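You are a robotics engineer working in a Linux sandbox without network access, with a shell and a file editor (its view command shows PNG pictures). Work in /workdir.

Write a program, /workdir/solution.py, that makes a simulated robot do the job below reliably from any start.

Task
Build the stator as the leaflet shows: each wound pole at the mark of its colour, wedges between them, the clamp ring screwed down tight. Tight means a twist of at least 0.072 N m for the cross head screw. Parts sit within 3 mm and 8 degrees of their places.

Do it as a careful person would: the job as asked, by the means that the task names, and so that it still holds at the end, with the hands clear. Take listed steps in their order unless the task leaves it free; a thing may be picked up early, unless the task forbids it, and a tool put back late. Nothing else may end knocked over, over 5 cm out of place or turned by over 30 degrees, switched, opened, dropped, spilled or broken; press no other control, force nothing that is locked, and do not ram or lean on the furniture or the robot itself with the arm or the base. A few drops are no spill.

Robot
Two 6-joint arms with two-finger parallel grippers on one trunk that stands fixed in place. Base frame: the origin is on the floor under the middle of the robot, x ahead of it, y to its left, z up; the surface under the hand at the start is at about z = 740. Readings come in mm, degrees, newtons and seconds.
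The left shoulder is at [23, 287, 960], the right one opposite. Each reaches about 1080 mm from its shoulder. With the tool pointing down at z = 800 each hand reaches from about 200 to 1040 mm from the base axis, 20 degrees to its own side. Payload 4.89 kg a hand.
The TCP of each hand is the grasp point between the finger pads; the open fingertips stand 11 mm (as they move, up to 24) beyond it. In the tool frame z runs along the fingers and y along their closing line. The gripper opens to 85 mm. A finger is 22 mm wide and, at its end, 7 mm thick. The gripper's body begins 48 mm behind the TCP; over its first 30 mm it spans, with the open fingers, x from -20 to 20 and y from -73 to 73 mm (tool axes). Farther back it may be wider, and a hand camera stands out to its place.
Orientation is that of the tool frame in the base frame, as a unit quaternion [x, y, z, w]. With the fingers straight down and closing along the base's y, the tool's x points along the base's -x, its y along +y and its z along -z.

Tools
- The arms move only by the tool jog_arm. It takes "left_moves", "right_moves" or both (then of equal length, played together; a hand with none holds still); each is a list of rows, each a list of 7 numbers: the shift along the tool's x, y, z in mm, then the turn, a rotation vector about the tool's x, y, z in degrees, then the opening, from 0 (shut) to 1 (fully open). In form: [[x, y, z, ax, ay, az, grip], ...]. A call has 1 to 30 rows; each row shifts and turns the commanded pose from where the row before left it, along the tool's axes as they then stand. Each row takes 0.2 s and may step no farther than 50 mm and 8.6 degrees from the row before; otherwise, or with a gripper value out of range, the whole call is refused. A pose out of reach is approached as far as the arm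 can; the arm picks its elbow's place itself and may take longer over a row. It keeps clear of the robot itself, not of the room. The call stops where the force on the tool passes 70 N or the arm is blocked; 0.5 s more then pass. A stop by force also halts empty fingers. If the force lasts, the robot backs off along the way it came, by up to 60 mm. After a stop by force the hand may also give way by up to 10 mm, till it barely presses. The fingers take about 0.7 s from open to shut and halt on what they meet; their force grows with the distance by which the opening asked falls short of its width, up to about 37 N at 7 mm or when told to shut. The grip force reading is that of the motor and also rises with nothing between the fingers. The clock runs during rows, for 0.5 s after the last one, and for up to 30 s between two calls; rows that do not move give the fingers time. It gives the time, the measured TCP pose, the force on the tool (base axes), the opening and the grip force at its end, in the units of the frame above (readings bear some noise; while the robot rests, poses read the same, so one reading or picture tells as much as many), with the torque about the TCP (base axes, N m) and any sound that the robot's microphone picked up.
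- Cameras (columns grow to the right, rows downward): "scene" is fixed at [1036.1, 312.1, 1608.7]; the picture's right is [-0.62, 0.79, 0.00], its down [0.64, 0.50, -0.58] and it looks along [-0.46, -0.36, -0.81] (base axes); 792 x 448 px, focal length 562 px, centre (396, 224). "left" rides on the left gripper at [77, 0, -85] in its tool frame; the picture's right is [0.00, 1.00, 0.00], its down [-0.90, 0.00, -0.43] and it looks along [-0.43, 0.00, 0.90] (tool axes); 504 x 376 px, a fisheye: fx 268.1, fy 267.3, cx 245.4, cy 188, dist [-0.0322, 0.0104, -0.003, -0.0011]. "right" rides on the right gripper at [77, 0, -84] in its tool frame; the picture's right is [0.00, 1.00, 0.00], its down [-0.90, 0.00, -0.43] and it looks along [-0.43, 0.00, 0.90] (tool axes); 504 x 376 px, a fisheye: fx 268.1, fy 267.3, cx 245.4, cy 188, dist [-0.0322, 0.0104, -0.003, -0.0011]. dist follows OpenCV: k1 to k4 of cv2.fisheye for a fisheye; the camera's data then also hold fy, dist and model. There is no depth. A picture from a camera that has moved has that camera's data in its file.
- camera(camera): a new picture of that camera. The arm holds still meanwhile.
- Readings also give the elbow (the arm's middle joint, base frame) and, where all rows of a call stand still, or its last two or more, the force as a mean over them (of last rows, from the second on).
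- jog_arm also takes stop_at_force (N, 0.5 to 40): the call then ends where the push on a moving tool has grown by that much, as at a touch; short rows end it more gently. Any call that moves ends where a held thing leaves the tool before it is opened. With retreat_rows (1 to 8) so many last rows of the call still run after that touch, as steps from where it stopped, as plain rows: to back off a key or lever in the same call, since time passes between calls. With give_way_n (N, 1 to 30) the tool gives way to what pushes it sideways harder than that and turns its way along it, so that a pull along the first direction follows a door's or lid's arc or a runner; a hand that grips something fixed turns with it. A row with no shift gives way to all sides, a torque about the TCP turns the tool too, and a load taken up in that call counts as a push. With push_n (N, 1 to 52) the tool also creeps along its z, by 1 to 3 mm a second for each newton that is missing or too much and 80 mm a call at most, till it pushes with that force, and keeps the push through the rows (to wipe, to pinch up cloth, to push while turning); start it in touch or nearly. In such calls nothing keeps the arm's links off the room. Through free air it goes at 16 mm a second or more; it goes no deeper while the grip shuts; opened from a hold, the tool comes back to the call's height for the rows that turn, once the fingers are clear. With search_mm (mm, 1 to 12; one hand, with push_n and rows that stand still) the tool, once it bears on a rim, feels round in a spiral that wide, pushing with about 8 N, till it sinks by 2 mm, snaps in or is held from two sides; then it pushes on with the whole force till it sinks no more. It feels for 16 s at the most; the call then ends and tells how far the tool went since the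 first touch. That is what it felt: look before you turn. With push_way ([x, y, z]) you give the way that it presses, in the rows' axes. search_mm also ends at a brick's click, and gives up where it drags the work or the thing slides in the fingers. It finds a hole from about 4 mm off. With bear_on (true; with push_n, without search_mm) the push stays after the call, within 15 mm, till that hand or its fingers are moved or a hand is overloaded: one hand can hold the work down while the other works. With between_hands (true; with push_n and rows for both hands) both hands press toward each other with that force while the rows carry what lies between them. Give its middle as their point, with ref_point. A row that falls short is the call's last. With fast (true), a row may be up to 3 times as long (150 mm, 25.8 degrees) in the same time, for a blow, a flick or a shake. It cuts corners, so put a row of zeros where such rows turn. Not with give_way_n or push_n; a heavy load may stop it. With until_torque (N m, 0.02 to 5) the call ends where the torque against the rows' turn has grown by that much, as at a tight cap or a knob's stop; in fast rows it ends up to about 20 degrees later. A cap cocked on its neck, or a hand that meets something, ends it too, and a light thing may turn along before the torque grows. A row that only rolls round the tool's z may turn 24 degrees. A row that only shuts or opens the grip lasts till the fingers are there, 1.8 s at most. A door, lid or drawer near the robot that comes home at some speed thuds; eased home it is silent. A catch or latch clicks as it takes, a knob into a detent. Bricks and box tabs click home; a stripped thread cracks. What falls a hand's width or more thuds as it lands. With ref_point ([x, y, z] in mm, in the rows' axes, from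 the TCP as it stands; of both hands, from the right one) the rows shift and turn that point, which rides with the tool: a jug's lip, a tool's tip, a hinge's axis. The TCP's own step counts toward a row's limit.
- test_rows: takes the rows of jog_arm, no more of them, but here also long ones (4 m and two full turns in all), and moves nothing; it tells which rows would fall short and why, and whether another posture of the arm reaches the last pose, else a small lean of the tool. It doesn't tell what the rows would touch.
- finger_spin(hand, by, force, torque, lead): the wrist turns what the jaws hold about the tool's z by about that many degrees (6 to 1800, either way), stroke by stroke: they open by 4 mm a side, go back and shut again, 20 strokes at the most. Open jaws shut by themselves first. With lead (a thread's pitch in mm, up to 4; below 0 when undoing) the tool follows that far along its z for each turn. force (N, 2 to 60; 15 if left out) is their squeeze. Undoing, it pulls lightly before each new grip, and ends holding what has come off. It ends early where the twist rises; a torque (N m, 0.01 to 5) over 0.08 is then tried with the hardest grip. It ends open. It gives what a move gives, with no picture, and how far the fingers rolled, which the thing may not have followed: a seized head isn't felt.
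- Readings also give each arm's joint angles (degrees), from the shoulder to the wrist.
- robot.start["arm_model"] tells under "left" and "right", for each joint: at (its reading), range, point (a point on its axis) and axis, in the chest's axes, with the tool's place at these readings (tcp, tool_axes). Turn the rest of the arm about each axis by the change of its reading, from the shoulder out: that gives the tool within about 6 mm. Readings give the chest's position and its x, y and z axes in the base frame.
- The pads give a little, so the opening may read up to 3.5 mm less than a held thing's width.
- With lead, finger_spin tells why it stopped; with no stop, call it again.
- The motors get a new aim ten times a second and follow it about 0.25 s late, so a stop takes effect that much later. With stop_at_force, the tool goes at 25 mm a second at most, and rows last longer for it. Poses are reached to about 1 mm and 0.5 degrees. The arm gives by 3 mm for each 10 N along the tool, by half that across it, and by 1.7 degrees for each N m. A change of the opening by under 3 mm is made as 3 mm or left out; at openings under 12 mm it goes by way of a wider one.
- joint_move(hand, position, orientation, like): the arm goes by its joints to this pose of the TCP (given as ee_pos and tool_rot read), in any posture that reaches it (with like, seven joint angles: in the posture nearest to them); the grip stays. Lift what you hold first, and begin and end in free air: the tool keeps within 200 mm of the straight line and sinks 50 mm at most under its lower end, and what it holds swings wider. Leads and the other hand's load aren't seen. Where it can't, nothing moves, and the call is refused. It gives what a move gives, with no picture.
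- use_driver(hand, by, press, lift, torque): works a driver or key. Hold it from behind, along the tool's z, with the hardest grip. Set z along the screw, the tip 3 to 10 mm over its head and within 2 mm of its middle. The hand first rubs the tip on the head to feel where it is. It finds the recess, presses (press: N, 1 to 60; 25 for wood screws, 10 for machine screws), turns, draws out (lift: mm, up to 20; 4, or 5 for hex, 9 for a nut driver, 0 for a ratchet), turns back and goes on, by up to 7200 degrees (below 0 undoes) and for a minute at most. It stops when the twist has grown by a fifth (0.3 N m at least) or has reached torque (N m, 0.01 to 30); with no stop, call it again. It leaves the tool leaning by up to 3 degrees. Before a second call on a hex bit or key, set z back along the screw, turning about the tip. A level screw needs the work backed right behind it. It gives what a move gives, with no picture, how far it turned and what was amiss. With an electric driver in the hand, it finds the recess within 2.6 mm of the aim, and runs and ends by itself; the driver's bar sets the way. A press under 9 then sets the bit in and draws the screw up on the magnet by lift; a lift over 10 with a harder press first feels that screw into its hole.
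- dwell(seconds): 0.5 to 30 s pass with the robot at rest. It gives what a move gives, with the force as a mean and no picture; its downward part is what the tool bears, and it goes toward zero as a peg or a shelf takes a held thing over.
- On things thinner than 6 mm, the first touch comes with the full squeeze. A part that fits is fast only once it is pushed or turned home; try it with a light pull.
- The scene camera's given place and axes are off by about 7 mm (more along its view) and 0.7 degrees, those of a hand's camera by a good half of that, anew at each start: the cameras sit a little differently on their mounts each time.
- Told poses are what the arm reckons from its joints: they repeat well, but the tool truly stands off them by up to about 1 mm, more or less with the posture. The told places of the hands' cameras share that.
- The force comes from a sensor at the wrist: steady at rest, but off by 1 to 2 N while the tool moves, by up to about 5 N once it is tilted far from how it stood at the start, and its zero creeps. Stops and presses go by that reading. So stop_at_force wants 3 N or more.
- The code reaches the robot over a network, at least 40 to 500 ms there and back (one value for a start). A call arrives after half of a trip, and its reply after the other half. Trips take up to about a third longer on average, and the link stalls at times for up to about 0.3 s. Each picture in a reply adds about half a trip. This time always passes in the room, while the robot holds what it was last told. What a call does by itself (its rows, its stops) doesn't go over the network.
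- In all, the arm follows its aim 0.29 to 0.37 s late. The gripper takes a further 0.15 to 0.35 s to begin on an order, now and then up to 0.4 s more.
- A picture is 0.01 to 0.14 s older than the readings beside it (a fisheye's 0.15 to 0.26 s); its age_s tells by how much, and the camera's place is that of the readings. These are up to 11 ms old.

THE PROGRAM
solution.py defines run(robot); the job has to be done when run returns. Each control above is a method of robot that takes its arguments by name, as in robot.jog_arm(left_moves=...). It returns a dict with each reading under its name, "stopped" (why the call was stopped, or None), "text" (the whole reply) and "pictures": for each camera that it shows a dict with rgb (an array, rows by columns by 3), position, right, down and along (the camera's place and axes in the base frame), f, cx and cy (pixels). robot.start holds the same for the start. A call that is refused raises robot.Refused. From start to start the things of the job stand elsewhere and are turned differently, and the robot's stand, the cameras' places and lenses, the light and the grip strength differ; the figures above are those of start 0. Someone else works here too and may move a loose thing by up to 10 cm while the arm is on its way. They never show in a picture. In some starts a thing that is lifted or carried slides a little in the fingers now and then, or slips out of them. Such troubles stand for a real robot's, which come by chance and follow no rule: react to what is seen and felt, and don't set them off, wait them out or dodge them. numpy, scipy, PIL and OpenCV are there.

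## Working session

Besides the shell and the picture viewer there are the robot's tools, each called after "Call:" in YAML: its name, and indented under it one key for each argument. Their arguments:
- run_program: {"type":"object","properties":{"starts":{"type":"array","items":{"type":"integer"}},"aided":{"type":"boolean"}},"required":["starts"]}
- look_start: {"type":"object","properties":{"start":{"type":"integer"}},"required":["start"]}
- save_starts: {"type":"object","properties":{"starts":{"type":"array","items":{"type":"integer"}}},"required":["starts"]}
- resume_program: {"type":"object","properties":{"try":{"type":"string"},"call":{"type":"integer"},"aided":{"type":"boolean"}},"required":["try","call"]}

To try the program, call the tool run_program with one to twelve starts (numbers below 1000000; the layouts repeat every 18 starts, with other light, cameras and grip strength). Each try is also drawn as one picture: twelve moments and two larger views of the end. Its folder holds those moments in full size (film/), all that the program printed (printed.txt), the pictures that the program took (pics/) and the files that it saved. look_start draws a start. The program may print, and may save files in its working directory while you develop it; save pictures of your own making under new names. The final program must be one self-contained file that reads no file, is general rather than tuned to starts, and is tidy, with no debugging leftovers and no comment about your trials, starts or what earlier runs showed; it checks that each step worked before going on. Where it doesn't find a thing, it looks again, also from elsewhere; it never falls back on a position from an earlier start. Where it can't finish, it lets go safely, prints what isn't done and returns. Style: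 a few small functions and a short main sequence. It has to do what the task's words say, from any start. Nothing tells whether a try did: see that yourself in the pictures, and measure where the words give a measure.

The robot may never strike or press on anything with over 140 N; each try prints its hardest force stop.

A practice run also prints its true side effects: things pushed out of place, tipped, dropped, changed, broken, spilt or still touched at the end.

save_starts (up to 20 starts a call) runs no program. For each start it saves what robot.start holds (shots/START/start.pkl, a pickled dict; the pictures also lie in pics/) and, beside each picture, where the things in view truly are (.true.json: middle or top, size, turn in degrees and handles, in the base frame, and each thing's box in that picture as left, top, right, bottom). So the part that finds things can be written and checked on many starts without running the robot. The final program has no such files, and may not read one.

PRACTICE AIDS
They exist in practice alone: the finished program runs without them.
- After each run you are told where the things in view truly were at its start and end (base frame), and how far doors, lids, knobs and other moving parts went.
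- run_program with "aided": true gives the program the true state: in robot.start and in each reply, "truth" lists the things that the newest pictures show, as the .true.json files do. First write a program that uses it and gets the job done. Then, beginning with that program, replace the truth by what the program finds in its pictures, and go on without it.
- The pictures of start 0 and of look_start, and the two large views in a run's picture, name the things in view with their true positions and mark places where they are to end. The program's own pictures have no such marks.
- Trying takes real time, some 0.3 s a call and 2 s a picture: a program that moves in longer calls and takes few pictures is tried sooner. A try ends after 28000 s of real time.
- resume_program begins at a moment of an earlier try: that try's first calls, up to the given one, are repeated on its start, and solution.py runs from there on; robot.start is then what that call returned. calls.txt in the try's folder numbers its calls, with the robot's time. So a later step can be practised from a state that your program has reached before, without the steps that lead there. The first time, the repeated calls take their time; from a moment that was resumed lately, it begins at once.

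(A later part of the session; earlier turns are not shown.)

```bash
cd /workdir; cat dev/src/60*
```

```text
# ------------------------------------------------------------------ the bench

def best_views(shape, T, views, count=2):
    """The nearest views that show most of a thing."""
    points = apply(T, shape.edges[::4, :3])
    shown = [(view.shows(points).mean(), view) for view in views]
    most = max(share for share, _ in shown)
    views = [view for share, view in shown if share >= 0.75 * most]
    return sorted(views, key=lambda view: norm(place(view.camera) - place(T)))[:count]


def fits_lying(thing, views, lift=0, grain=1.0):
    """For each way that a thing may lie, its best pose near its place, so much over the table, and the rating."""
    span, spot = min(20, thing.looks.edges[:, 2].max() * 0.6), np.r_[thing.middle[:2], TABLE + lift]
    spans = (span, span, 0, 0, 0, 180)
    return [fit(thing.looks, moved(rest, spot), views, spans, grain=grain) for rest in thing.kind.rests]


def locate(guess, views):
    """The pose and rating of a thing near a guess; on the table, where it does not plainly stand, it may lie."""
    fits = [fit(guess.looks, guess.pose, views, (10, 10, 0, 0, 0, guess.kind.turn))]
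    if guess.fell or fits[0][1] < 0.42 and not guess.kind.stands:
        fits += [(T, score - 0.08) for T, score in fits_lying(guess, views)]
    return best_of(fits)


def locate_fallen(guess, views):
    """The pose and rating of a thing that may have fallen: it may lie on something low, or lean on it."""
    kind, fallen = guess.kind, Thing(guess.kind, pose(np.r_[guess.middle[:2], TABLE]))
    shape, fits = fallen.looks, []
    grain = max(1, np.ptp(shape.points, axis=0).max() / 55)
    for lift in (0, 8, 16):
        fits += fits_lying(fallen, views, lift, grain)
    for lift in {0, 8, kind.stands}:
        fits.append(fit(shape, moved(fallen.pose, lift * UP), views, (15, 15, 0, 0, 0, kind.turn), grain=grain))
    starts = [T for T, _ in sorted(fits, key=lambda result: -result[1])[:4]]
    starts += [T @ pose(2 * shape.middle(np.eye(4)), roll=180) for T in starts if kind.rests]
    for start, (lean, doubt) in product(starts, ((0, 0.02), (24, 0.1 if kind is SCREW else 0.06))):
        roll = 0 if len(kind.rests) == 1 and start[2, 2] < 0.9 else lean  # a round thing shows no roll
        pivot = pose(shape.middle(start), heading(start[:3, 2]))
        T, score = fit(shape, start, views, (4, 4, 8, roll, lean, 5), pivot, grain)
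        fits.append((T, score - doubt))
    lifts = [apply(T, shape.points)[:, 2].min() - TABLE for T, _ in fits]
    return best_of((T, score - 0.03 * (lift > 6)) for (T, score), lift in zip(fits, lifts) if lift > -3)

class Bench:
    """The arms, and what is known of the things before them."""

    def __init__(self, robot):
        self.arms = [Arm(robot, "left"), Arm(robot, "right")]
        self.jig, self.driver, self.stand, self.chart = None, None, None, None
        self.fixed, self.loose, self.holders = [], [], []
        self.blanks = []  # places that were tried, and where nothing should be left
        self.surveys, self.tight = 0, 0  # how often the table was looked over, and how many screws are tight

    def relief(self, but=None):
        """What stands in a hand's way; the holders are low, and count only for a thing that lies."""
        holders = self.holders if but and but.lies else []
        return Relief([thing for thing in self.fixed + self.loose + holders if thing is not but])

    def park(self, arm):
        goal = moved(pointing(0), (350, -400 * arm.side, 1150))
        if norm(place(arm.pose) - place(goal)) > 20:
            arm.travel(goal, self.relief())

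    def call(self, arm):
        """Gets the other arm out of this one's way."""
        for other in self.arms:
            if other is not arm and gap(place(other.pose), other.base) > 320:
                self.park(other)

    def survey(self):
        """Pictures of the whole table from above, each time from somewhat other places."""
        views, (dx, dy) = [], ((0, 0), (-50, 70), (20, -70))[self.surveys % 3]
        self.surveys += 1
        for arm in self.arms:
            if self.jig is not None:
                self.call(arm)
            arm.fingers(0)
            for x, tilt in ((850, 15), (700, 0), (480, 0)):
                goal = moved(pointing(0, tilt), (x + dx, -(170 + dy) * arm.side, 1080))
                if arm.reaches(goal):
                    arm.travel(goal, self.relief())
                    views.append(arm.look())
            arm.gains = white_balance([view for view in views if view.arm is arm])
            self.park(arm)
        return views

    def missing(self, kind):
        return kind.count - sum(thing.kind is kind for thing in self.fixed)

    def tries(self, thing):
        """How often a hand has been at the thing's place before."""
        return sum(gap(thing.middle, blank) < 15 for blank in self.blanks)

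    def sightings(self, kind, chart, astray=False):
        """The things of a kind that a chart shows round the jig, the likeliest first."""
        offsets = abs((chart.grid - self.jig[:2, 3]) @ self.jig[:2, :2])
        radii, found, things = norm(offsets, axis=-1), [], []
        searches = [(kind.signs, kind.stands, (offsets.max(-1) > 92) & (radii < WORK), 0)]
        if astray and kind.strays:
            searches.append((kind.strays, 0, (radii > BORE) & (radii < WORK), 0.1))
        for signs, height, within, doubt in searches:
            for point, strength in chart.peaks(signs, kind.count + 3, 16 if kind is SCREW else 26, within):
                thing = Thing(kind, pose(point + height * UP))
                thing.pose, score = locate(thing, best_views(kind.shape, thing.pose, chart.views))
                if score > kind.faint and gap(thing.middle, place(self.jig)) > BORE:
                    against = doubt + 0.1 * self.tries(thing) + gap(point, place(self.jig)) / 4000
                    found.append((score + 0.15 * strength - against, thing))
        for _, thing in sorted(found, key=lambda entry: -entry[0]):
            if all(gap(thing.middle, other.middle) > 15 for other in things):
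                things.append(thing)
        return things

    def examine(self, thing):
        """Looks at a thing from all round to find how it lies; tells whether it is there."""
        arm = min(self.arms, key=lambda arm: gap(arm.base, thing.middle))
        views = self.views_round(arm, thing.middle, 70 if thing.kind is SCREW else 120)
        T, score = locate_fallen(thing, views) if views else (None, 0)
        if score > thing.kind.sure and gap(thing.kind.shape.middle(T), place(self.jig)) > BORE:
            thing.pose = T
            return True
        self.blanks.append(thing.middle)
        return False

    def confirmed(self, kind, astray):
        """The sightings of a kind that hold good; what has fallen, or strayed, is examined first."""
        known, things = [thing.middle for thing in (*self.loose, self.driver) if not thing.fell], []
        for thing in self.sightings(kind, self.chart, astray):
            strayed = astray and (self.tries(thing) or all(gap(spot, thing.middle) > 8 for spot in known))
            if not (strayed or thing.fell) or self.examine(thing):
                if all(gap(thing.middle, other.middle) > 10 for other in things):
                    things.append(thing)
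                    yield thing

    def take_stock(self, views, astray=None):
        """Finds all that is not yet built in; things of the kind that is astray are also sought where they fell."""
        self.chart = Chart(views)
        self.loose = [thing for kind in PARTS
                      for thing in islice(self.confirmed(kind, kind is astray), self.missing(kind))]
        self.driver.pose = next(self.confirmed(DRIVER, DRIVER is astray), self.driver).pose

    def find_fixtures(self, views):
        """Finds the jig, the driver and the leaflet, which stands behind the jig; tells whether it did."""
        chart = Chart(views)
        fits = [fit(JIG.shape, pose(point), best_views(JIG.shape, pose(point), views, 1), (20, 20, 0, 0, 0, 180))
                for point, _ in chart.peaks(JIG.signs, 2, 80)]
        jig, score = best_of(fits)
        if score < JIG.sure:
            return False
        self.jig = calibrate(views, jig)
        drivers = self.sightings(DRIVER, chart)
        if not drivers:
            return False
        leaflet = self.jig @ pose((0, -220, 0))
        near = best_views(LEAFLET.shape, leaflet, views, 3)
        for spans, grain in (((150, 150, 0, 0, 0, 20), 5), ((20, 20, 0, 0, 0, 4), 1)):
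            leaflet = fit(LEAFLET.shape, leaflet, near, spans, grain=grain)[0]
        self.driver, self.stand = drivers[0], Thing(STAND, pose(np.r_[place(drivers[0].pose)[:2], TABLE]))
        self.fixed = [Thing(JIG, self.jig), Thing(FENCE, self.jig), Thing(LEAFLET, leaflet), self.driver, self.stand]
        return True

    def views_round(self, arm, centre, distance=120):
        """Pictures of a point with the hand turned three ways."""
        self.call(arm)
        arm.fingers(0)
        relief, outward, views = self.relief(), heading(centre - arm.base), []
        for roll in (-110, 0, 110):
            goals = [pose(centre, outward, -tilt) @ pointing(roll + more) @ pose((-35, 0, -distance - back))
                     for back in (0, 50) for tilt in (0, 10, 20, 30, 45) for more in (0, 25, -25)]
            goals = [T for T in goals if arm.reaches(T, 5) and arm.clearance(T, relief, 0) > 30]
            if goals:
                arm.travel(goals[0], relief)
                views.append(arm.look())
        return views

    def explore(self):
        views = self.survey()
        while not self.find_fixtures(views):
            if self.surveys == 3:
                raise Failure("the jig or the driver was not found")
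            views = self.survey()
        for arm in self.arms:
            views += self.views_round(arm, apply(self.jig, RIM * UP))
        self.jig = self.fixed[0].pose = calibrate(views, self.jig)
        self.blanks = [apply(self.jig, (x, y, 0)) for x in (-82, 82) for y in (-82, 82)]  # the jig's own bolts
        self.take_stock(views)
        self.holders = [Thing(HOLDERS[thing.kind], moved(self.jig, (place(thing.pose) - place(self.jig)) * (1, 1, 0)))
                        for thing in self.loose if thing.kind in HOLDERS]


def calibrate(views, jig):
    """Works out how the cameras sit on the hands from their views of the jig; gives the jig's pose."""
    arms = sorted({view.arm for view in views}, key=lambda arm: arm.name)
    marks = JIG.shape.edges[::6, :3]
    for spans in ((12, 12, 12, 0, 0, 0), (3, 3, 3, 0, 0, 2)):
        sights = []
        for view in views:
            shown = view.shows(apply(jig, marks))
            T, score = fit(JIG.shape, jig, [view], spans) if shown.mean() > 0.7 else (None, 0)
            if score > JIG.sure:
                sights.append((view, marks[shown], view.pixels(marks[shown], T)))

        def errors(x):
            for arm, mount in zip(arms, x[3:].reshape(-1, 6)):
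                arm.mount = nudges(mount)
            T = nudged(jig, (x[0], x[1], 0, 0, 0, x[2]))
            misses = [(view.pixels(points, T) - pixels).ravel() / 3 for view, points, pixels in sights]
            return np.concatenate(misses + [x[3:] / np.tile([4, 4, 6, 0.4, 0.4, 0.4], len(arms))])

        x = least_squares(errors, np.zeros(3 + 6 * len(arms)), loss="soft_l1").x
        errors(x)
        jig = nudged(jig, (x[0], x[1], 0, 0, 0, x[2]))
    return jig


Plan = namedtuple("Plan", "arm grasp goal")


def plans(bench, thing, goals, descent, relief):
    """The ways to take a thing to one of the goals with one grasp, the best first."""
    kind, options = thing.kind, []
    takes = thing.pose @ [grasp.before for grasp in kind.grasps]
    puts = np.array(goals)[None] @ np.array([grasp.after for grasp in kind.grasps])[:, None]
    for arm in bench.arms:
        fits = arm.reaches(takes, 3) & arm.reaches(moved(takes, 25 * UP), 3)
        fits = fits[:, None] & arm.reaches(puts, 3) & arm.reaches(moved(puts, descent.entry * UP), 3)
        now, take, put = (arm.posture(T)[0] for T in (arm.pose, takes, puts))
        turning = abs(take[:, 5] - now[5])[:, None] + abs(put[..., 5] - take[:, None, 5])
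        costs = np.array([grasp.cost for grasp in kind.grasps])[:, None] + turning / 40 + (
            put[..., 1] + take[:, None, 1]) / 100 + 3 * (now[2] > 1100)
        options += [(costs[g, s], Plan(arm, kind.grasps[g], goals[s])) for g, s in zip(*np.nonzero(fits))]
    blocked = set()
    for _, plan in sorted(options, key=lambda option: option[0]):
        put, key = moved(plan.goal @ plan.grasp.after, descent.drop * UP), (plan.arm, id(plan.grasp))
        if key in blocked or not can_take(plan, thing, relief):
            blocked.add(key)
        elif plan.arm.clearance(put, relief, plan.grasp.width + kind.slack) > -0.5:
            yield plan


def can_take(plan, thing, relief):
    way = [backed(thing.pose @ plan.grasp.before, distance) for distance in (0, 25, 50)]
    opening = plan.grasp.width + thing.kind.play
    return all(plan.arm.reaches(T, -1) and plan.arm.clearance(T, relief, opening) > 0.5 for T in way)


def turns(spot, rest=np.eye(4)):
    return [pose(np.r_[spot[:2], TABLE], yaw) @ rest for yaw in range(0, 360, 30)]


def free_stops(bench, thing, rest):
    """For each place round the jig, the roomiest and nearest first, the poses that the thing has room for."""
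    others = KDTree(np.vstack([t.points[:, :2] for t in bench.fixed + bench.loose + bench.holders if t is not thing]))
    bare, roomy = bench.chart.bareness(20), bench.chart.bareness(60)
    spots = [apply(bench.jig, polar(radius, a)) for radius in range(140, 300, 30) for a in range(0, 360, 15)]
    for spot in sorted(spots, key=lambda spot: min(gap(spot, arm.base) for arm in bench.arms) - 800 * roomy(spot)):
        stops = [Thing(thing.kind, T) for T in turns(spot, rest)]
        stops = [stop for stop in stops if bare(stop.points) > 0.8 and others.query(stop.points[::5, :2])[0].min() > 28]
        if stops:
            yield stops


def detour(bench, thing, relief, suits, rest=np.eye(4)):
    """A plan that sets the thing down on the table, in a pose that suits what is to follow."""
    for stops in islice(free_stops(bench, thing, rest), 20):
        goals = [stop.pose for stop in stops if suits(stop)]
        for plan in plans(bench, thing, goals, SET_DOWN, relief) if goals else ():
            return plan
    return None


def lay_anew(bench, thing, relief, suits):
    """A plan that lays a fallen thing on the bare table so that it suits, or else just nearer to the robot."""
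    rests = sorted(thing.kind.rests, key=lambda rest: -rest[2, :3] @ thing.pose[2, :3])[:3]
    ways = (detour(bench, thing, relief, test, rest) for test in (suits, bool) for rest in rests)
    return next(filter(None, ways), None)


def choose_plan(bench, thing, seats):
    """A plan that takes the thing to a seat, or else stands it or turns it on the table so that one will."""
    relief = bench.relief(but=thing)

    def to_seat(thing, most):
        plan = next(plans(bench, thing, seats, thing.kind.descent, relief), None)
        return plan if plan and plan.grasp.cost <= most else None

    def to_stand(thing):
        return next(plans(bench, thing, turns(place(thing.pose)), SET_DOWN, relief), None)

    plan = to_seat(thing, 32) or detour(bench, thing, relief, lambda stop: to_seat(stop, 20)) or to_seat(thing, np.inf)
    return plan or (lay_anew(bench, thing, relief, to_stand) if thing.lies else None)


def next_move(bench, kind, seats):
    """A part of this kind that a hand can take, or else a neighbour in its way, and how to plan for it."""
    wanted = [thing for thing in bench.loose if thing.kind is kind]
    if not wanted:
        raise Failure(f"a {kind.name} was not found")
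    for thing in wanted:
        if choose_plan(bench, thing, seats):
            return thing, lambda: choose_plan(bench, thing, seats)
    spot = wanted[0].middle
    bench.blanks.append(spot)
    for thing in sorted(bench.loose, key=lambda other: gap(place(other.pose), spot)):
        def aside():
            return detour(bench, thing, bench.relief(but=thing), lambda stop: gap(place(stop.pose), spot) > 130)

        if thing.kind not in (kind, WEDGE, SCREW) and gap(place(thing.pose), spot) < 120 and aside():
            return thing, aside
    raise Failure(f"no hand can take the {kind.name} where it is needed")
```

```bash
cd /workdir; cat dev/src/50*; cat dev/src/10*; ls runs | tail -20
```

```text
# ------------------------------------------------------------------ the parts

# the tool's pose on a part before the fingers shut and after, when they have turned it square
Grasp = namedtuple("Grasp", "before after width cost")


def pinches(spots, lowest, width, half_length, cost=0.0, tilts=(0, 15, 30, 45)):
    """Grasps at (point, yaw) spots, with the pads' lowest corner at a height in the part's frame.

    A tilt that puts the camera over a narrow part hides its sides, and so costs more.
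    """
    grasps = []
    for (point, yaw), tilt, sign in product(spots, tilts, (1, -1)):
        if tilt or sign > 0:
            lead = sign * min(11, half_length + 1) * (1 - tilt / 60) if tilt else 11
            T = moved(pointing(yaw, sign * tilt), np.r_[point[:2], lowest] - polar(lead, yaw))
            T = T @ pose((-11 * sign, 0, -finger_length(width)))
            grasps.append(Grasp(T, T, width, cost + tilt + (40 if sign < 0 and half_length < 10 else 0)))
    return grasps


def pinches_lying(shape, rest, heights, lowest, end_lifts=(0,)):
    """Grasps from above on a part that lies: across it at heights on its axis, and end to end."""
    points = apply(rest, shape.points)
    middle, (length, width, _) = (points.min(0) + points.max(0)) / 2, np.ptp(points, axis=0)
    spots = [((apply(rest, height * UP)[0], middle[1]), yaw) for height in heights for yaw in (0, 180)]
    grasps = pinches(spots, lowest, width, length / 3, 60)
    for lift, aside in product(end_lifts, (0, 7, -7)):
        spots = [(middle + (0, aside, 0), yaw) for yaw in (90, 270)]
        grasps += pinches(spots, lowest + lift, length, width / 3, 75 + 5 * (lift + abs(aside)))
    return [grasp._replace(before=inv(rest) @ grasp.before, after=inv(rest) @ grasp.after) for grasp in grasps]


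def round_about(step, radius=0.0, first=0):
    """Spots to pinch at, all round a circle or its centre, with the fingers closing along its radius."""
    quarters = (90, 270) if radius else (90,)
    return [(polar(radius, a), a + quarter) for a in range(first, first + 360, step) for quarter in quarters]


@dataclass(frozen=True)
class Descent:
    """Heights over a thing's place as it is put there."""
    entry: float  # where the hand stops to look
    bite: float  # where the thing may first meet something
    caught: float  # below which it is guided, and falls home if let go
    drop: float = 0.0  # where it is let go
    feels: int = 0  # at how many ledges the arm may feel round for the way in


@dataclass(eq=False)
class Kind:
    """A kind of thing: how it is found, held and put in."""
    name: str
    shape: Shape
    signs: list = ()  # colour, height, inner and outer radius of what marks it from above
    strays: list = ()  # and once it has fallen, where those would fail
    count: int = 1
    faint: float = 0.0  # the least rating of a sighting from afar
    sure: float = 0.0  # the least rating of a sighting from close by
    turn: float = 0.0  # how far its yaw must be searched
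    stands: float = 0.0  # its height over the table where it waits
    margin: float = 4.0  # how wide a berth the hand gives it
    grasps: list = ()
    play: float = 16.0  # how much wider than it the fingers open to take it
    slack: float = 8.0  # and to let it go
    descent: Descent = None  # into its seat
    tops: list = ()  # points on its top, to press it home by
    rests: list = ()  # how it may lie once it has fallen over
    slides: tuple = ((0, 0, 7, 0, 5, 0), (4, 0, 7, 0, 5, 0))  # how it may slide and turn between the pads


def pole_kind(colour):
    shape, tilts = pole_shape(colour), (0, 15, 30, 45, 55)
    square = pinches(round_about(180), 46, 12, 8, 0, tilts) + pinches(round_about(180, first=90), 46, 15, 6, 12, tilts)
    askew = [Grasp(pose(yaw=angle) @ grasp.after, grasp.after, 15, grasp.cost + 40 + abs(angle))
             for grasp in square if grasp.cost >= 30 for angle in range(-42, 43, 6)]
    rests = [shape.lying(roll) for roll in (0, 40, -40, 90, -90, 127, -127, 180)]
    grasps = square + askew + [grasp for rest in rests for grasp in pinches_lying(shape, rest, [23.5], 4)]
    signs = [(colour, 50, 0, 10), (colour, 25, 0, 16), ("no " + colour, 40, 34, 44), ("wood", 10, 34, 44)]
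    strays = [(colour, 20, 0, 14), ("no " + colour, 20, 34, 44)]
    return Kind(colour + " pole", shape, signs, strays, count=2, faint=0.15, sure=0.36, turn=180, grasps=grasps,
                descent=Descent(70, 40, 18, feels=2), tops=[(0, 0, 57)], rests=rests)


def disc_kind():
    signs = [("grey", 2, 24, 44), ("grey", 2, 44, 48), ("wood", 2, 54, 64)]
    grasps = pinches(round_about(10), 5, 40.6, 10, tilts=(0, 10, 20, 30, 38, 45, 52))
    return Kind("disc", disc_shape(), signs, faint=0.52, sure=0.5, grasps=grasps, slack=9,
                descent=Descent(58, 46, 10, 5), tops=[polar(18.6, a, 18) for a in range(0, 360, 30)])


def ring_kind():
    signs = [("grey", 10, 55, 65), ("wood", 5, 0, 44), ("wood", 5, 72, 82)]
    grasps = pinches(round_about(120, 59.5, 90), 3, 13.5, 10, tilts=(0, 10, 20))
    return Kind("clamp ring", ring_shape(), signs, faint=0.5, sure=0.5, turn=60, grasps=grasps,
                descent=Descent(40, 24, 17.5, 15), tops=[polar(65, a, 10) for a in (90, 210, 330)])


def wedge_kind():
    """On its broad face a wedge gives no hold across; it is then taken by its ends and rolled over."""
    shape, signs = wedge_shape(), [("green", 55, 0, 6), ("green", 35, 0, 6)]
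    rests, grasps = [shape.lying(roll) for roll in (0, 90, -90, 120, -120)], pinches(round_about(180), 43, 14, 8)
    for rest in rests:
        grasps += pinches_lying(shape, rest, [] if rest is rests[0] else [35], 2, (0, 7))
    return Kind("wedge", shape, signs, [("green", 8, 0, 14)], count=6, faint=0.27, sure=0.42, turn=180, stands=4,
                grasps=grasps, play=12, slack=5, descent=Descent(70, 52, 26, 17), tops=[(2, 0, 55)], rests=rests)


def screw_kind():
    shape = screw_shape()
    signs = [("steel", 15, 0, 4), ("pine", 9, 8, 14), ("no steel", 9, 9, 15), ("no green", 20, 0, 20)]
    strays = [("grey", 6, 0, 5), ("all wood", 2, 12, 20), ("all wood", 2, 20, 28), ("no grey", 2, 14, 24)]
    rest = shape.lying(0, 80)
    grasps = pinches(round_about(30), 13.7, 8.5, 4, tilts=(0, 15, 23, 30)) + pinches_lying(shape, rest, [15.3], 2)
    return Kind("screw", shape, signs, strays, count=3, faint=0.13, sure=0.25, stands=4, grasps=grasps, play=12,
                slack=6, descent=Descent(34, 14, 4), tops=[(0, 0, 18)], rests=[rest], slides=())


def driver_kind():
    """The driver is held aslant from behind to work with it; the other holds move it where it lies."""
    shape = driver_shape()
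    holds = [moved(pointing(yaw, 43), 170 * UP) for yaw in range(0, 360, 10)]
    holds += [moved(pointing(yaw, tilt), 150 * UP) @ pose(yaw=half_turn)
              for tilt, yaw, half_turn in product((90, 70, 110, 130), (0, 20, -20), (0, 180))]
    signs = [("red", 200, 0, 12), ("pine", 55, 8, 16), ("red", 105, 0, 8)]
    strays = [("red", 14, 0, 8), ("no red", 14, 24, 32), ("dark", 14, 16, 44)]
    return Kind("driver", shape, signs, strays, faint=0.25, sure=0.3, stands=6, margin=14, play=28, slack=28,
                grasps=[Grasp(backed(T, 12), backed(T, 12), 32, 0) for T in holds], descent=Descent(85, 55, 12),
                rests=[shape.lying(0)], slides=[(6, 0, 12, 1, 10, 0)])


JIG = Kind("jig", jig_shape(), [("grey", RIM, 52, 66)] + [(colour, 8, 72, 92) for colour in POLE_ANGLES], sure=0.4)
LEAFLET = Kind("leaflet", leaflet_shape(), margin=16)
POLES = {colour: pole_kind(colour) for colour in POLE_ANGLES}
DISC, WEDGE, RING, SCREW, DRIVER = disc_kind(), wedge_kind(), ring_kind(), screw_kind(), driver_kind()
DRIVER_MARKS, FALLEN_SCREW = driver_marks(), screw_shape(bare=True)
FENCE = Kind("edge of the work", Shape(6).prism(circle(WORK, sides=36), 44, 45), margin=8)  # other things lie beyond
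STAND = Kind("driver's stand", stand_shape(), sure=0.28)
HOLDERS = {kind: Kind("holder", Shape(4).prism(rectangle(-half, half, half), 0, height, "pine"))
           for kind, half, height in ((WEDGE, 25, 15), (SCREW, 18, 8))}  # as much of one as goes with each part
PARTS = (DISC, *POLES.values(), WEDGE, RING, SCREW)
SET_DOWN, PUT_BACK = Descent(30, 16, 20), Descent(30, 16, 4)  # onto the table, and into a holder


@dataclass(eq=False)
class Thing:
    kind: Kind
    pose: np.ndarray

    @property
    def lies(self):
        return self.pose[2, 2] < 0.9

    @property
    def fell(self):
        """Whether it lies, or stands on the table rather than in its holder."""
        return self.lies or self.pose[2, 3] < TABLE + self.kind.stands - 2

    @property
    def middle(self):
        return self.kind.shape.middle(self.pose)

    @property
    def points(self):
        return apply(self.pose, self.kind.shape.points)

    @property
    def looks(self):
        return FALLEN_SCREW if self.kind is SCREW and self.fell else self.kind.shape


def steps():
    """The leaflet's steps: each a kind of part and its seats in the jig, with a seat's like poses."""
    def seat(radius, angle, height, turn=360):
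        return [pose(polar(radius, angle, height), angle + yaw) for yaw in range(0, 360, turn)]

    yield DISC, [seat(0, 0, 8, 30)]
    for colour, angles in POLE_ANGLES.items():
        yield POLES[colour], [seat(41.1, a, 10) for a in angles]
    yield WEDGE, [seat(44, a, 10) for a in range(30, 360, 60)]
    yield RING, [seat(0, 0, RIM, 120)]
    yield SCREW, [seat(LUG_RADIUS, a, 45, 30) for a in LUG_ANGLES]

"""Builds the six pole stator in its jig: disc, poles, wedges, clamp ring and screws.

Things are found by fitting models of their edges and colours to the hand cameras'
pictures. Lengths are in mm and angles in degrees; a pose is a 4 x 4 matrix.
"""
from collections import namedtuple
from dataclasses import dataclass
from functools import cached_property, lru_cache
from itertools import islice, product

import cv2
import numpy as np
from numpy.linalg import inv, norm
from scipy.optimize import least_squares
from scipy.spatial import KDTree
from scipy.spatial.transform import Rotation

TABLE = 740.0
WORK = 445.0  # how far from the jig the things of this job lie
UP = np.array([0.0, 0.0, 1.0])


class Failure(Exception):
    """A step did not work."""


# ------------------------------------------------------------------ poses

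def pose(place=(0, 0, 0), yaw=0.0, pitch=0.0, roll=0.0):
    T = np.eye(4)
    T[:3, :3] = Rotation.from_euler("ZYX", [yaw, pitch, roll], degrees=True).as_matrix()
    T[:3, 3] = place
    return T


def nudges(steps):
    """Poses from rows of a shift and a rotation vector."""
    steps = np.asarray(steps, float)
    T = np.zeros(steps.shape[:-1] + (4, 4)) + np.eye(4)
    T[..., :3, :3] = Rotation.from_rotvec(steps[..., 3:], degrees=True).as_matrix()
    T[..., :3, 3] = steps[..., :3]
    return T


def step_between(A, B):
    """The shift and rotation vector that lead from A to B, in A's axes."""
    D = inv(A) @ B
    return np.r_[D[:3, 3], Rotation.from_matrix(D[:3, :3]).as_rotvec(degrees=True)]


def moved(T, shift):
    return pose(shift) @ T


def place(T):
    return T[:3, 3]


def apply(T, points):
    return np.asarray(points, float) @ np.swapaxes(T[..., :3, :3], -1, -2) + (
        T[..., None, :3, 3] if T.ndim > 2 else T[:3, 3])


def polar(radius, angle, z=0.0):
    return np.array([radius * np.cos(np.radians(angle)), radius * np.sin(np.radians(angle)), z])


def heading(v):
    return np.degrees(np.arctan2(v[1], v[0]))


def unit(v):
    return v / (norm(v, axis=-1, keepdims=True) + 1e-9)


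def gap(a, b):
    """The distance between two points as seen from above."""
    return norm(np.asarray(a)[..., :2] - np.asarray(b)[..., :2], axis=-1)

043_start3064
044_start4032
044_start4034
044_start4037
044_start4043
045_start5000
045_start5001
045_start5009
045_start5010
045_start5012
045_start5013
046_start5001
047_start5009
048_start5009
049_start6000
049_start6003
049_start6004
049_start6007
049_start6008
049_start6009
```

```bash
cd /workdir; awk '/^\[44[5-9]|^\[4[5-9][0-9]|^\[5/' runs/049_start6008/log.txt | cut -c1-220 | head -90
```

```text
[50 107s]   mv settle/jog r 1  [708.9, -165.1, 822.4] F [-0.3, -0.3, 0.3] Mz 0.0 w 40.7  
[51 112s]   mv lower/jog r 23 {'stop_at_force': 4} [709.9, -165.7, 777.7] F [2.4, -0.3, 1.4] Mz 0.0 w 40.7  
[52 113s]   mv fingers/jog r 1  [709.0, -165.7, 776.3] F [-0.5, -0.2, 0.7] Mz 0.02 w 50.0  
[53 114s]   mv release/jog r 2  [709.1, -166.0, 801.0] F [0.3, 0.2, -0.3] Mz -0.03 w 50.0  
[54 116s]   mv release/jog r 2  [709.2, -165.7, 826.3] F [-0.6, -0.1, 0.0] Mz -0.01 w 50.0  
[55 117s]   mv fingers/jog r 1  [709.2, -165.7, 826.2] F [-0.5, 0.0, 0.2] Mz -0.01 w 0.0  
[56 118s]   mv press_home/jog r 1  [692.0, -164.9, 812.4] F [-0.2, 0.2, -0.2] Mz 0.01 w 0.0  
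[57 121s]   mv lower/jog r 15 {'stop_at_force': 4} [692.0, -164.8, 790.1] F [-0.5, -0.1, 1.7] Mz 0.02 w 0.0 stopped in row 14 (right hand): the force on the tool changed by as much as was asked; the commanded pose now  
[58 122s]   mv press_home/jog r 2  [692.0, -166.0, 820.5] F [-0.1, 0.3, 0.1] Mz -0.01 w 0.0  
[58 122s] SEAT disc ([-0.9, 0.7, 0.0], 0, [748.0, 766.0])
[58 122s] STATE red pole
[58 122s] PLAN red pole [793.0, -35.0, 740.0] ('right', 0, [670.0, -166.0, 750.0], [18.0, 717.0, 810.0, 0.0, 0.0, 148.0])
[58 122s] PLAN red pole [793.0, -35.0, 740.0] ('right', 0, [670.0, -166.0, 750.0], [18.0, 717.0, 810.0, 0.0, 0.0, 148.0])
[59 124s]   mv fingers/jog r 1  [691.9, -166.0, 820.5] F [-0.2, 0.2, 0.3] Mz -0.01 w 28.1  
[445 706s]   mv press_home/jog r 2  [776.4, -127.9, 857.1] F [0.2, -0.3, -0.5] Mz -0.05 w 0.0  
[445 706s] SEAT screw False
[445 706s] STATE driver
[446 708s]   mv fingers/jog r 1  [776.2, -127.2, 857.1] F [0.0, -0.6, -0.4] Mz -0.05 w 59.9  
[447 709s]   mv travel/jog r 2  [776.1, -127.3, 930.1] F [-0.2, 0.0, -1.0] Mz -0.04 w 59.9  
[448 712s]   mv travel/jog r 10  [961.0, -231.0, 960.8] F [0.1, -3.2, -1.1] Mz 0.35 w 59.9  
[449 712s] FIT use_driver/approach driver pic [52] 0.36->0.45 d [-5.4, -0.4, 0.0, 0.0, 0.0, 0.0] at [998.2, -230.3, 746.0] 0 
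[450 712s] FIT use_driver/find_stand driver's stand pic [53] 0.09->0.40 d [0.8, 4.7, 0.0, 0.0, 0.0, 0.0] at [999.0, -225.6, 740.0] 0 
[451 713s]   mv take/jog r 1  [973.3, -229.5, 943.2] F [-0.3, -3.2, 0.1] Mz 0.37 w 59.9  
[452 716s]   mv take/jog r 9 {'stop_at_force': 5} [989.9, -230.3, 925.2] F [-0.4, -3.2, -0.3] Mz 0.36 w 59.9  
[453 718s]   mv fingers/jog r 1  [989.6, -230.3, 925.4] F [-0.4, -3.1, 2.1] Mz 0.34 w 33.7  
[454 720s]   mv take/jog r 9  [990.7, -230.4, 1005.0] F [0.1, -3.1, -1.6] Mz 0.32 w 33.7  
[455 720s] FIT see_held/see_held driver pic [54] 0.33->0.55 d [-2.3, -1.1, 0.1, 2.7, -1.4, 0.0] at [1000.5, -224.1, 825.8] 0 
[455 720s] FIT see_held/see_held driver pic [54] 0.48->0.55 d [-2.6, 0.0, 0.2, 0.0, -1.5, -0.0] at [1000.5, -224.1, 825.9] 0 
[455 720s] TIP [114.9, 6.7, 137.9] axis [2.7, -1.3] pad [-2.0, 1.5, 175.0]
[456 725s]   mv travel/jog r 19  [778.4, -133.8, 998.7] F [-1.8, -0.2, -0.6] Mz -0.26 w 34.0  
[457 725s] FIT see_held/see_held driver pic [55] 0.54->0.62 d [-0.3, 0.8, -0.2, 0.0, 0.1, 0.0] at [777.1, -128.3, 819.1] 117 
[457 725s] FIT see_held/see_held driver pic [55] 0.61->0.62 d [-0.3, 0.0, -0.2, -0.0, 0.1, -0.0] at [777.1, -128.3, 819.1] 117 
[457 725s] TIP [115.4, 7.5, 137.6] axis [2.7, -1.2] pad [-1.7, 0.7, 175.2]
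[457 725s] FIT drive_screw/seeming_shift clamp ring pic [55] 0.49->0.50 d [-0.2, -0.4, 0.0, 0.0, 0.0, 0.0] at [710.7, -166.1, 788.0] 0 | true clamp rin d[0.3, 0.5, 0.0] yaw 180.0 tilt 0 z [788.0, 798.0]
[458 727s]   mv set_tip/jog r 1  [778.1, -133.7, 985.7] F [-2.5, 0.0, 0.5] Mz -0.31 w 33.7  
[459 729s]   mv lower/jog r 18 {'stop_at_force': 3} [778.5, -133.3, 980.4] F [-2.4, 0.0, 0.1] Mz -0.29 w 34.0 stopped in row 9 (right hand): the force on the tool changed by as much as was asked; the commanded pose now l
[460 733s]   mv turn_screw/jog r 24 {'push_n': 10, 'until_torque': 0.5} [770.3, -131.4, 979.2] F [-0.4, -3.2, -0.9] Mz 0.29 w 33.7 stopped in row 13 (right hand): the torque grew by the amount asked; the commanded pose i
[461 734s]   mv turn_screw/jog r 1  [770.5, -131.4, 979.2] F [-0.7, -2.4, 0.3] Mz 0.26 w 33.7  
[461 734s] STROKE tip [-0.6, 0.6, -2.2] -> [1.3, -3.1, -3.3] held False
[462 734s]   mv swing_back/jog r 1  [771.1, -131.5, 998.2] F [-0.6, -3.1, -1.4] Mz 0.21 w 33.7  
[463 737s]   mv swing_back/jog r 11  [778.9, -133.3, 995.2] F [-2.5, -0.4, 0.3] Mz -0.34 w 33.7  
[464 737s] FIT see_held/see_held driver pic [56] 0.32->0.61 d [-0.4, -0.1, -0.5, 1.6, -0.7, -0.0] at [772.6, -127.5, 815.2] 117 
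[464 737s] FIT see_held/see_held driver pic [56] 0.52->0.61 d [-0.5, -0.0, -0.5, 0.0, -0.7, -0.0] at [772.5, -127.5, 815.2] 117 
[464 737s] TIP [117.4, 3.9, 136.7] axis [1.6, -0.7] pad [-1.3, 1.0, 175.7]
[465 738s]   mv set_tip/jog r 1  [777.5, -133.3, 986.3] F [-2.1, 0.1, 0.2] Mz -0.27 w 33.7  
[466 739s]   mv set_tip/jog r 1  [778.6, -133.6, 985.7] F [-2.3, -0.4, -0.1] Mz -0.32 w 33.7  
[467 740s]   mv set_tip/jog r 1  [778.6, -133.5, 985.5] F [-2.1, 0.1, 0.2] Mz -0.29 w 33.7  
[468 741s]   mv set_tip/jog r 1  [777.6, -133.3, 986.2] F [-2.0, 0.1, 0.3] Mz -0.28 w 33.7  
[469 744s]   mv lower/jog r 18 {'stop_at_force': 3} [777.2, -132.6, 979.8] F [-2.2, 0.2, -0.3] Mz -0.32 w 33.7 stopped in row 10 (right hand): the force on the tool changed by as much as was asked; the commanded pose now
[470 744s]   mv turn_screw/jog r 2 {'push_n': 10, 'until_torque': 0.5} [776.7, -134.0, 979.1] F [-4.3, 0.6, 11.3] Mz -0.31 w 33.7  
[471 746s]   mv turn_screw/jog r 2 {'push_n': 10, 'until_torque': 0.5} [774.6, -134.2, 979.0] F [-1.9, -1.4, 8.5] Mz -0.16 w 33.7  
[472 747s]   mv turn_screw/jog r 2 {'push_n': 10, 'until_torque': 0.5} [773.6, -132.1, 979.0] F [-2.4, -2.0, 6.8] Mz -0.08 w 33.7  
[473 748s]   mv turn_screw/jog r 3 {'push_n': 10, 'until_torque': 0.5} [772.7, -131.0, 979.0] F [-1.0, -1.8, 5.9] Mz 0.1 w 33.7  
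[474 749s]   mv turn_screw/jog r 1  [772.7, -131.8, 978.9] F [-1.8, -1.9, 7.4] Mz 0.02 w 33.7  
[474 749s] STROKE tip [-0.9, 0.8, -3.3] -> [1.3, 0.7, -4.2] held False
[475 750s]   mv swing_back/jog r 1  [772.9, -132.0, 994.4] F [-1.1, -2.6, -0.9] Mz 0.02 w 33.7  
[476 752s]   mv swing_back/jog r 8  [778.8, -133.3, 995.8] F [-1.9, -0.1, -0.1] Mz -0.28 w 33.3  
[477 752s] FIT see_held/see_held driver pic [57] 0.42->0.61 d [0.2, 0.9, 0.6, 0.1, 0.0, -0.0] at [774.7, -127.7, 816.3] 118 
[477 752s] FIT see_held/see_held driver pic [57] 0.55->0.61 d [0.2, -0.0, 0.6, 0.0, -0.0, 0.0] at [774.7, -127.7, 816.3] 118 
[477 752s] TIP [117.3, 3.5, 136.0] axis [1.2, -0.4] pad [-1.5, 0.2, 175.1]
[478 754s]   mv travel/jog r 4  [646.6, -131.6, 998.2] F [-1.7, 0.0, -0.3] Mz -0.27 w 33.3  
[479 754s] FIT see_held/see_held driver pic [58] 0.59->0.65 d [-0.6, -0.9, -0.1, 0.5, 0.3, 0.0] at [645.3, -129.2, 818.6] 111 
[479 754s] FIT see_held/see_held driver pic [58] 0.61->0.65 d [-0.6, 0.0, -0.1, 0.0, 0.3, -0.0] at [645.3, -129.2, 818.6] 111 
[479 754s] TIP [118.4, 4.1, 135.0] axis [1.7, -0.1] pad [-1.0, 1.1, 175.2]
[479 754s] FIT drive_screw/seeming_shift clamp ring pic [58] 0.54->0.56 d [0.5, -0.5, 0.0, 0.0, 0.0, 0.0] at [711.4, -166.2, 788.0] 0 | true clamp rin d[-0.4, 0.7, 0.0] yaw 180.0 tilt 0 z [788.0, 798.0]
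[480 755s]   mv set_tip/jog r 1  [646.7, -133.9, 985.7] F [-2.2, -0.3, 0.3] Mz -0.29 w 33.3  
[481 758s]   mv lower/jog r 18 {'stop_at_force': 3} [646.2, -133.5, 980.1] F [-2.2, -0.1, 0.9] Mz -0.25 w 33.3 stopped in row 9 (right hand): the force on the tool changed by as much as was asked; the commanded pose now 
[482 762s]   mv turn_screw/jog r 24 {'push_n': 10, 'until_torque': 0.5} [640.9, -127.9, 978.8] F [0.0, -3.1, -0.2] Mz 0.29 w 32.9 stopped in row 13 (right hand): the torque grew by the amount asked; the commanded pose is
[483 763s]   mv turn_screw/jog r 1  [640.9, -128.8, 978.8] F [-0.8, -2.7, 0.6] Mz 0.27 w 32.9  
[483 763s] STROKE tip [-1.1, 0.2, -2.5] -> [2.7, -0.7, -3.7] held (116.0, [785.0, 803.0], [-1.7, 1.1])
[484 764s]   mv swing_back/jog r 1  [640.8, -128.5, 998.3] F [-1.0, -3.1, -1.0] Mz 0.25 w 32.9  
[485 767s]   mv swing_back/jog r 11  [646.5, -134.1, 994.5] F [-2.3, -0.2, 0.3] Mz -0.32 w 32.9  
[486 767s] FIT see_held/see_held driver pic [59] 0.42->0.65 d [0.7, -0.0, -0.1, 1.0, 1.6, 0.0] at [644.4, -133.1, 815.0] 111 
[486 767s] FIT see_held/see_held driver pic [59] 0.53->0.65 d [0.7, -0.0, -0.1, 0.0, 1.6, 0.0] at [644.4, -133.1, 815.0] 111 
[486 767s] TIP [121.7, 1.9, 131.9] axis [1.0, 1.6] pad [-1.9, 1.3, 175.1]
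[487 768s]   mv set_tip/jog r 1  [646.7, -134.2, 985.8] F [-1.8, -0.1, -0.1] Mz -0.26 w 32.9  
[488 771s]   mv lower/jog r 18 {'stop_at_force': 3} [646.7, -133.7, 979.3] F [-2.4, 0.2, 0.3] Mz -0.32 w 32.9 stopped in row 9 (right hand): the force on the tool changed by as much as was asked; the commanded pose now l
[489 772s]   mv turn_screw/jog r 2 {'push_n': 10, 'until_torque': 0.5} [644.8, -134.5, 978.8] F [-3.1, -0.7, 8.2] Mz -0.26 w 32.9  
[490 773s]   mv turn_screw/jog r 2 {'push_n': 10, 'until_torque': 0.5} [643.0, -133.3, 978.7] F [-3.4, -1.0, 5.8] Mz -0.21 w 32.9  
[491 774s]   mv turn_screw/jog r 3 {'push_n': 10, 'until_torque': 0.5} [642.2, -133.2, 978.6] F [-2.0, -1.9, 8.3] Mz -0.03 w 32.9  
[492 775s]   mv turn_screw/jog r 2 {'push_n': 10, 'until_torque': 0.5} [640.1, -131.8, 978.5] F [-2.0, -2.0, 6.9] Mz 0.14 w 32.9  
[493 776s]   mv turn_screw/jog r 1  [640.5, -132.3, 978.4] F [-2.2, -1.3, 7.8] Mz 0.07 w 32.9  
[493 776s] STROKE tip [-1.0, 0.5, -3.1] -> [0.7, 0.5, -4.0] held (60.0, [785.0, 803.0], [-1.7, 1.1])
[494 777s]   mv swing_back/jog r 1  [641.4, -132.5, 993.6] F [-0.7, -2.3, -1.0] Mz 0.07 w 32.9  
[495 779s]   mv swing_back/jog r 8  [646.6, -134.6, 995.5] F [-2.0, -0.2, -0.5] Mz -0.3 w 32.9  
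[496 779s] FIT see_held/see_held driver pic [60] 0.49->0.62 d [-0.4, 0.3, 0.1, 0.4, 0.2, 0.0] at [643.8, -129.5, 816.2] 112 
[496 779s] FIT see_held/see_held driver pic [60] 0.60->0.62 d [-0.7, -0.0, 0.1, -0.0, 0.1, 0.0] at [643.8, -129.6, 816.3] 112 
[496 779s] TIP [121.0, 2.2, 132.4] axis [1.0, 1.3] pad [-1.5, 1.0, 175.0]
[497 781s]   mv travel/jog r 4  [710.9, -248.3, 998.0] F [-2.4, -0.2, 0.0] Mz -0.32 w 32.9  
[498 781s] FIT see_held/see_held driver pic [61] 0.54->0.58 d [0.2, 0.4, -0.4, 0.0, -0.1, -0.0] at [710.4, -242.2, 818.3] 100 
```

```bash
cd /workdir; cat > /tmp/w/tq.py <<'E'
import pickle, sys, numpy as np
from scipy.spatial.transform import Rotation as R
def load(p):
    L=[]
    with open(p,'rb') as f:
        while True:
            try: L.append(pickle.load(f))
            except EOFError: return L
run=sys.argv[1]; lo=int(sys.argv[2]); hi=int(sys.argv[3])
for m in load(f'/workdir/runs/{run}/moves.pk'):
    if lo<=m['call']<=hi:
        n='left' if 'left_moves' in m['kw'] else 'right'; r=m['r']
        Q=R.from_quat(r[n+'_tool_rot']).as_matrix(); F=np.array(r[n+'_contact_force']); M=np.array(r[n+'_torque'])
        print(m['call'], m['who'][:16].ljust(16), 'z', np.round(Q[:,2],2), 'F', F, 'M', M, 'Ft', np.round(Q.T@F,1), 'Mt', np.round(Q.T@M,2), np.round(r[n+'_joint angles'][3:]))
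E
python3 /tmp/w/tq.py 049_start6008 444 498
```

```text
444 lower/jog        z [-0. -0. -1.] F [ 0.  -0.7  0.9] M [ 0.08  0.05 -0.02] Ft [-0.6 -0.4 -0.9] Mt [0.   0.09 0.02] [ 69. 117.  90.  72.]
445 press_home/jog   z [-0. -0. -1.] F [ 0.2 -0.3 -0.5] M [-0.01  0.06 -0.05] Ft [-0.4  0.   0.5] Mt [0.06 0.02 0.05] [ 68. 114.  90.  72.]
446 fingers/jog      z [-0. -0. -1.] F [ 0.  -0.6 -0.4] M [ 0.04  0.03 -0.05] Ft [-0.5 -0.3  0.4] Mt [0.01 0.05 0.05] [ 68. 114.  90.  72.]
447 travel/jog       z [ 0. -0. -1.] F [-0.2  0.  -1. ] M [-0.04  0.01 -0.04] Ft [ 0.1 -0.2  1. ] Mt [ 0.03 -0.03  0.04] [ 64. 106.  90.  72.]
448 travel/jog       z [ 0.68 -0.   -0.73] F [ 0.1 -3.2 -1.1] M [ 0.33 -0.13  0.35] Ft [ 0.7 -3.2  0.9] Mt [-0.48 -0.13 -0.03] [ 66. 158.  93.   3.]
451 take/jog         z [ 0.68  0.   -0.73] F [-0.3 -3.2  0.1] M [ 0.35 -0.08  0.37] Ft [ 0.1 -3.2 -0.3] Mt [-0.51 -0.08 -0.03] [ 64. 159.  93.   4.]
452 take/jog         z [ 0.68  0.   -0.73] F [-0.4 -3.2 -0.3] M [ 0.35 -0.11  0.36] Ft [ 0.5 -3.2 -0.1] Mt [-0.5  -0.11 -0.03] [ 60. 158.  93.   3.]
453 fingers/jog      z [ 0.68  0.   -0.73] F [-0.4 -3.1  2.1] M [ 0.3  -0.12  0.34] Ft [-1.1 -3.1 -1.8] Mt [-0.45 -0.12 -0.04] [ 60. 158.  93.   3.]
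454 take/jog         z [ 0.68  0.   -0.73] F [ 0.1 -3.1 -1.6] M [ 0.34 -0.1   0.32] Ft [ 1.  -3.1  1.2] Mt [-0.47 -0.1  -0.  ] [ 56. 150.  93.   3.]
456 travel/jog       z [-0.27  0.61 -0.75] F [-1.8 -0.2 -0.6] M [-0.08 -0.17 -0.26] Ft [-0.1  1.7  0.8] Mt [0.25 0.16 0.11] [  52.   77.   52. -125.]
458 set_tip/jog      z [-0.27  0.61 -0.75] F [-2.5  0.   0.5] M [-0.23 -0.29 -0.31] Ft [-1.3  2.2  0.3] Mt [0.31 0.35 0.12] [  53.   79.   52. -125.]
459 lower/jog        z [-0.28  0.61 -0.74] F [-2.4  0.   0.1] M [-0.15 -0.22 -0.29] Ft [-0.9  2.1  0.6] Mt [0.28 0.25 0.12] [  53.   79.   52. -125.]
460 turn_screw/jog   z [ 0.61  0.31 -0.73] F [-0.4 -3.2 -0.9] M [ 0.31 -0.17  0.29] Ft [ 2.  -2.6 -0.6] Mt [-0.34 -0.3  -0.08] [100. 170.  77. -16.]
461 turn_screw/jog   z [ 0.56  0.39 -0.73] F [-0.7 -2.4  0.3] M [ 0.51 -0.14  0.26] Ft [ 1.3 -1.5 -1.5] Mt [-0.41 -0.42  0.04] [ 99. 167.  71. -23.]
462 swing_back/jog   z [ 0.56  0.38 -0.74] F [-0.6 -3.1 -1.4] M [ 0.32 -0.14  0.21] Ft [ 2.7 -2.1 -0.5] Mt [-0.27 -0.31 -0.03] [ 98. 164.  71. -24.]
463 swing_back/jog   z [-0.31  0.61 -0.73] F [-2.5 -0.4  0.3] M [-0.17 -0.28 -0.34] Ft [-0.8  2.4  0.3] Mt [0.36 0.28 0.13] [  48.   73.   52. -125.]
465 set_tip/jog      z [-0.29  0.61 -0.74] F [-2.1  0.1  0.2] M [-0.2  -0.21 -0.27] Ft [-0.9  1.8  0.5] Mt [0.25 0.28 0.13] [  52.   77.   52. -125.]
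466 set_tip/jog      z [-0.29  0.61 -0.74] F [-2.3 -0.4 -0.1] M [-0.14 -0.22 -0.32] Ft [-0.5  2.2  0.5] Mt [0.31 0.23 0.14] [  51.   76.   52. -125.]
467 set_tip/jog      z [-0.29  0.61 -0.74] F [-2.1  0.1  0.2] M [-0.21 -0.23 -0.29] Ft [-0.9  1.8  0.5] Mt [0.27 0.3  0.14] [  51.   76.   52. -125.]
468 set_tip/jog      z [-0.29  0.61 -0.74] F [-2.   0.1  0.3] M [-0.23 -0.22 -0.28] Ft [-1.   1.7  0.4] Mt [0.25 0.31 0.14] [  51.   76.   52. -125.]
469 lower/jog        z [-0.29  0.61 -0.74] F [-2.2  0.2 -0.3] M [-0.07 -0.23 -0.32] Ft [-0.7  1.9  1. ] Mt [0.34 0.18 0.12] [  52.   77.   52. -125.]
470 turn_screw/jog   z [-0.11  0.67 -0.74] F [-4.3  0.6 11.3] M [ 0.14  0.05 -0.31] Ft [-8.7  3.9 -7.4] Mt [ 0.19 -0.14  0.25] [  68.   98.   48. -106.]
471 turn_screw/jog   z [ 0.08  0.67 -0.74] F [-1.9 -1.4  8.5] M [ 0.18 -0.07 -0.16] Ft [-4.6  1.6 -7.4] Mt [ 0.15 -0.18  0.09] [ 81. 120.  48. -84.]
472 turn_screw/jog   z [ 0.26  0.62 -0.74] F [-2.4 -2.   6.8] M [ 0.19 -0.04 -0.08] Ft [-2.6  1.4 -6.9] Mt [ 0.03 -0.19  0.08] [ 89. 140.  52. -62.]
473 turn_screw/jog   z [ 0.43  0.52 -0.74] F [-1.  -1.8  5.9] M [ 0.38 -0.12  0.1 ] Ft [-2.5 -0.5 -5.7] Mt [-0.16 -0.38  0.03] [ 96. 157.  60. -41.]
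474 turn_screw/jog   z [ 0.36  0.58 -0.73] F [-1.8 -1.9  7.4] M [ 0.31 -0.08  0.02] Ft [-3.2  0.4 -7.2] Mt [-0.07 -0.31  0.05] [ 93. 150.  55. -50.]
475 swing_back/jog   z [ 0.36  0.57 -0.74] F [-1.1 -2.6 -0.9] M [ 0.22 -0.15  0.02] Ft [ 2.7 -0.3 -1.2] Mt [ 0.01 -0.27 -0.02] [ 92. 148.  56. -51.]
476 swing_back/jog   z [-0.31  0.61 -0.73] F [-1.9 -0.1 -0.1] M [-0.15 -0.18 -0.28] Ft [-0.5  1.7  0.6] Mt [0.25 0.22 0.14] [  49.   73.   52. -125.]
478 travel/jog       z [-0.23  0.63 -0.74] F [-1.7  0.  -0.3] M [-0.14 -0.16 -0.27] Ft [-0.3  1.6  0.6] Mt [0.25 0.19 0.13] [  86.   94.   51. -118.]
480 set_tip/jog      z [-0.23  0.64 -0.73] F [-2.2 -0.3  0.3] M [-0.18 -0.22 -0.29] Ft [-0.6  2.1  0.1] Mt [0.29 0.26 0.11] [  87.   94.   50. -119.]
481 lower/jog        z [-0.23  0.64 -0.73] F [-2.2 -0.1  0.9] M [-0.14 -0.1  -0.25] Ft [-1.2  2.1 -0.2] Mt [0.2  0.17 0.15] [  87.   95.   50. -119.]
482 turn_screw/jog   z [ 0.67  0.18 -0.72] F [ 0.  -3.1 -0.2] M [ 0.26 -0.03  0.29] Ft [ 0.8 -3.  -0.4] Mt [-0.37 -0.1  -0.04] [119. 179.  90.  -1.]
483 turn_screw/jog   z [ 0.63  0.27 -0.72] F [-0.8 -2.7  0.6] M [ 0.42 -0.12  0.27] Ft [ 0.9 -2.2 -1.7] Mt [-0.43 -0.28  0.04] [120. 179.  82.  -9.]
484 swing_back/jog   z [ 0.63  0.27 -0.72] F [-1.  -3.1 -1. ] M [ 0.33 -0.15  0.25] Ft [ 2.3 -2.4 -0.7] Mt [-0.34 -0.27 -0.01] [119. 176.  82.  -9.]
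485 swing_back/jog   z [-0.25  0.64 -0.73] F [-2.3 -0.2  0.3] M [-0.19 -0.24 -0.32] Ft [-0.7  2.2  0.2] Mt [0.33 0.27 0.13] [  85.   92.   50. -119.]
487 set_tip/jog      z [-0.25  0.66 -0.71] F [-1.8 -0.1 -0.1] M [-0.17 -0.16 -0.26] Ft [-0.3  1.7  0.4] Mt [0.24 0.22 0.12] [  86.   93.   49. -120.]
488 lower/jog        z [-0.25  0.66 -0.71] F [-2.4  0.2  0.3] M [-0.25 -0.22 -0.32] Ft [-1.   2.2  0.5] Mt [0.3  0.32 0.14] [  86.   93.   49. -120.]
489 turn_screw/jog   z [-0.05  0.7  -0.71] F [-3.1 -0.7  8.2] M [-0.02  0.   -0.26] Ft [-5.5  3.  -6.2] Mt [0.18 0.02 0.19] [  98.  114.   46. -100.]
490 turn_screw/jog   z [ 0.14  0.68 -0.72] F [-3.4 -1.   5.8] M [ 0.16  0.   -0.21] Ft [-2.9  3.1 -5.3] Mt [ 0.13 -0.15  0.17] [108. 136.  47. -77.]
491 turn_screw/jog   z [ 0.33  0.62 -0.71] F [-2.  -1.9  8.3] M [ 0.38 -0.18 -0.03] Ft [-4.   0.8 -7.8] Mt [ 0.01 -0.42  0.04] [115. 156.  52. -54.]
492 turn_screw/jog   z [ 0.49  0.5  -0.71] F [-2.  -2.   6.9] M [ 0.56 -0.09  0.14] Ft [-2.8 -0.  -6.9] Mt [-0.32 -0.47  0.13] [119. 171.  62. -34.]
493 turn_screw/jog   z [ 0.42  0.56 -0.71] F [-2.2 -1.3  7.8] M [0.5  0.05 0.07] Ft [-3.8  0.9 -7.2] Mt [-0.28 -0.38  0.19] [118. 165.  57. -43.]
494 swing_back/jog   z [ 0.42  0.55 -0.72] F [-0.7 -2.3 -1. ] M [ 0.2  -0.11  0.07] Ft [ 2.3 -0.8 -0.8] Mt [-0.06 -0.23 -0.03] [117. 162.  58. -43.]
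495 swing_back/jog   z [-0.26  0.65 -0.72] F [-2.  -0.2 -0.5] M [-0.12 -0.17 -0.3 ] Ft [-0.1  1.9  0.7] Mt [0.29 0.18 0.13] [  85.   91.   50. -120.]
497 travel/jog       z [-0.11  0.69 -0.72] F [-2.4 -0.2  0. ] M [-0.16 -0.22 -0.32] Ft [-0.2  2.4  0.1] Mt [0.36 0.2  0.1 ] [  82.   91.   49. -118.]
```

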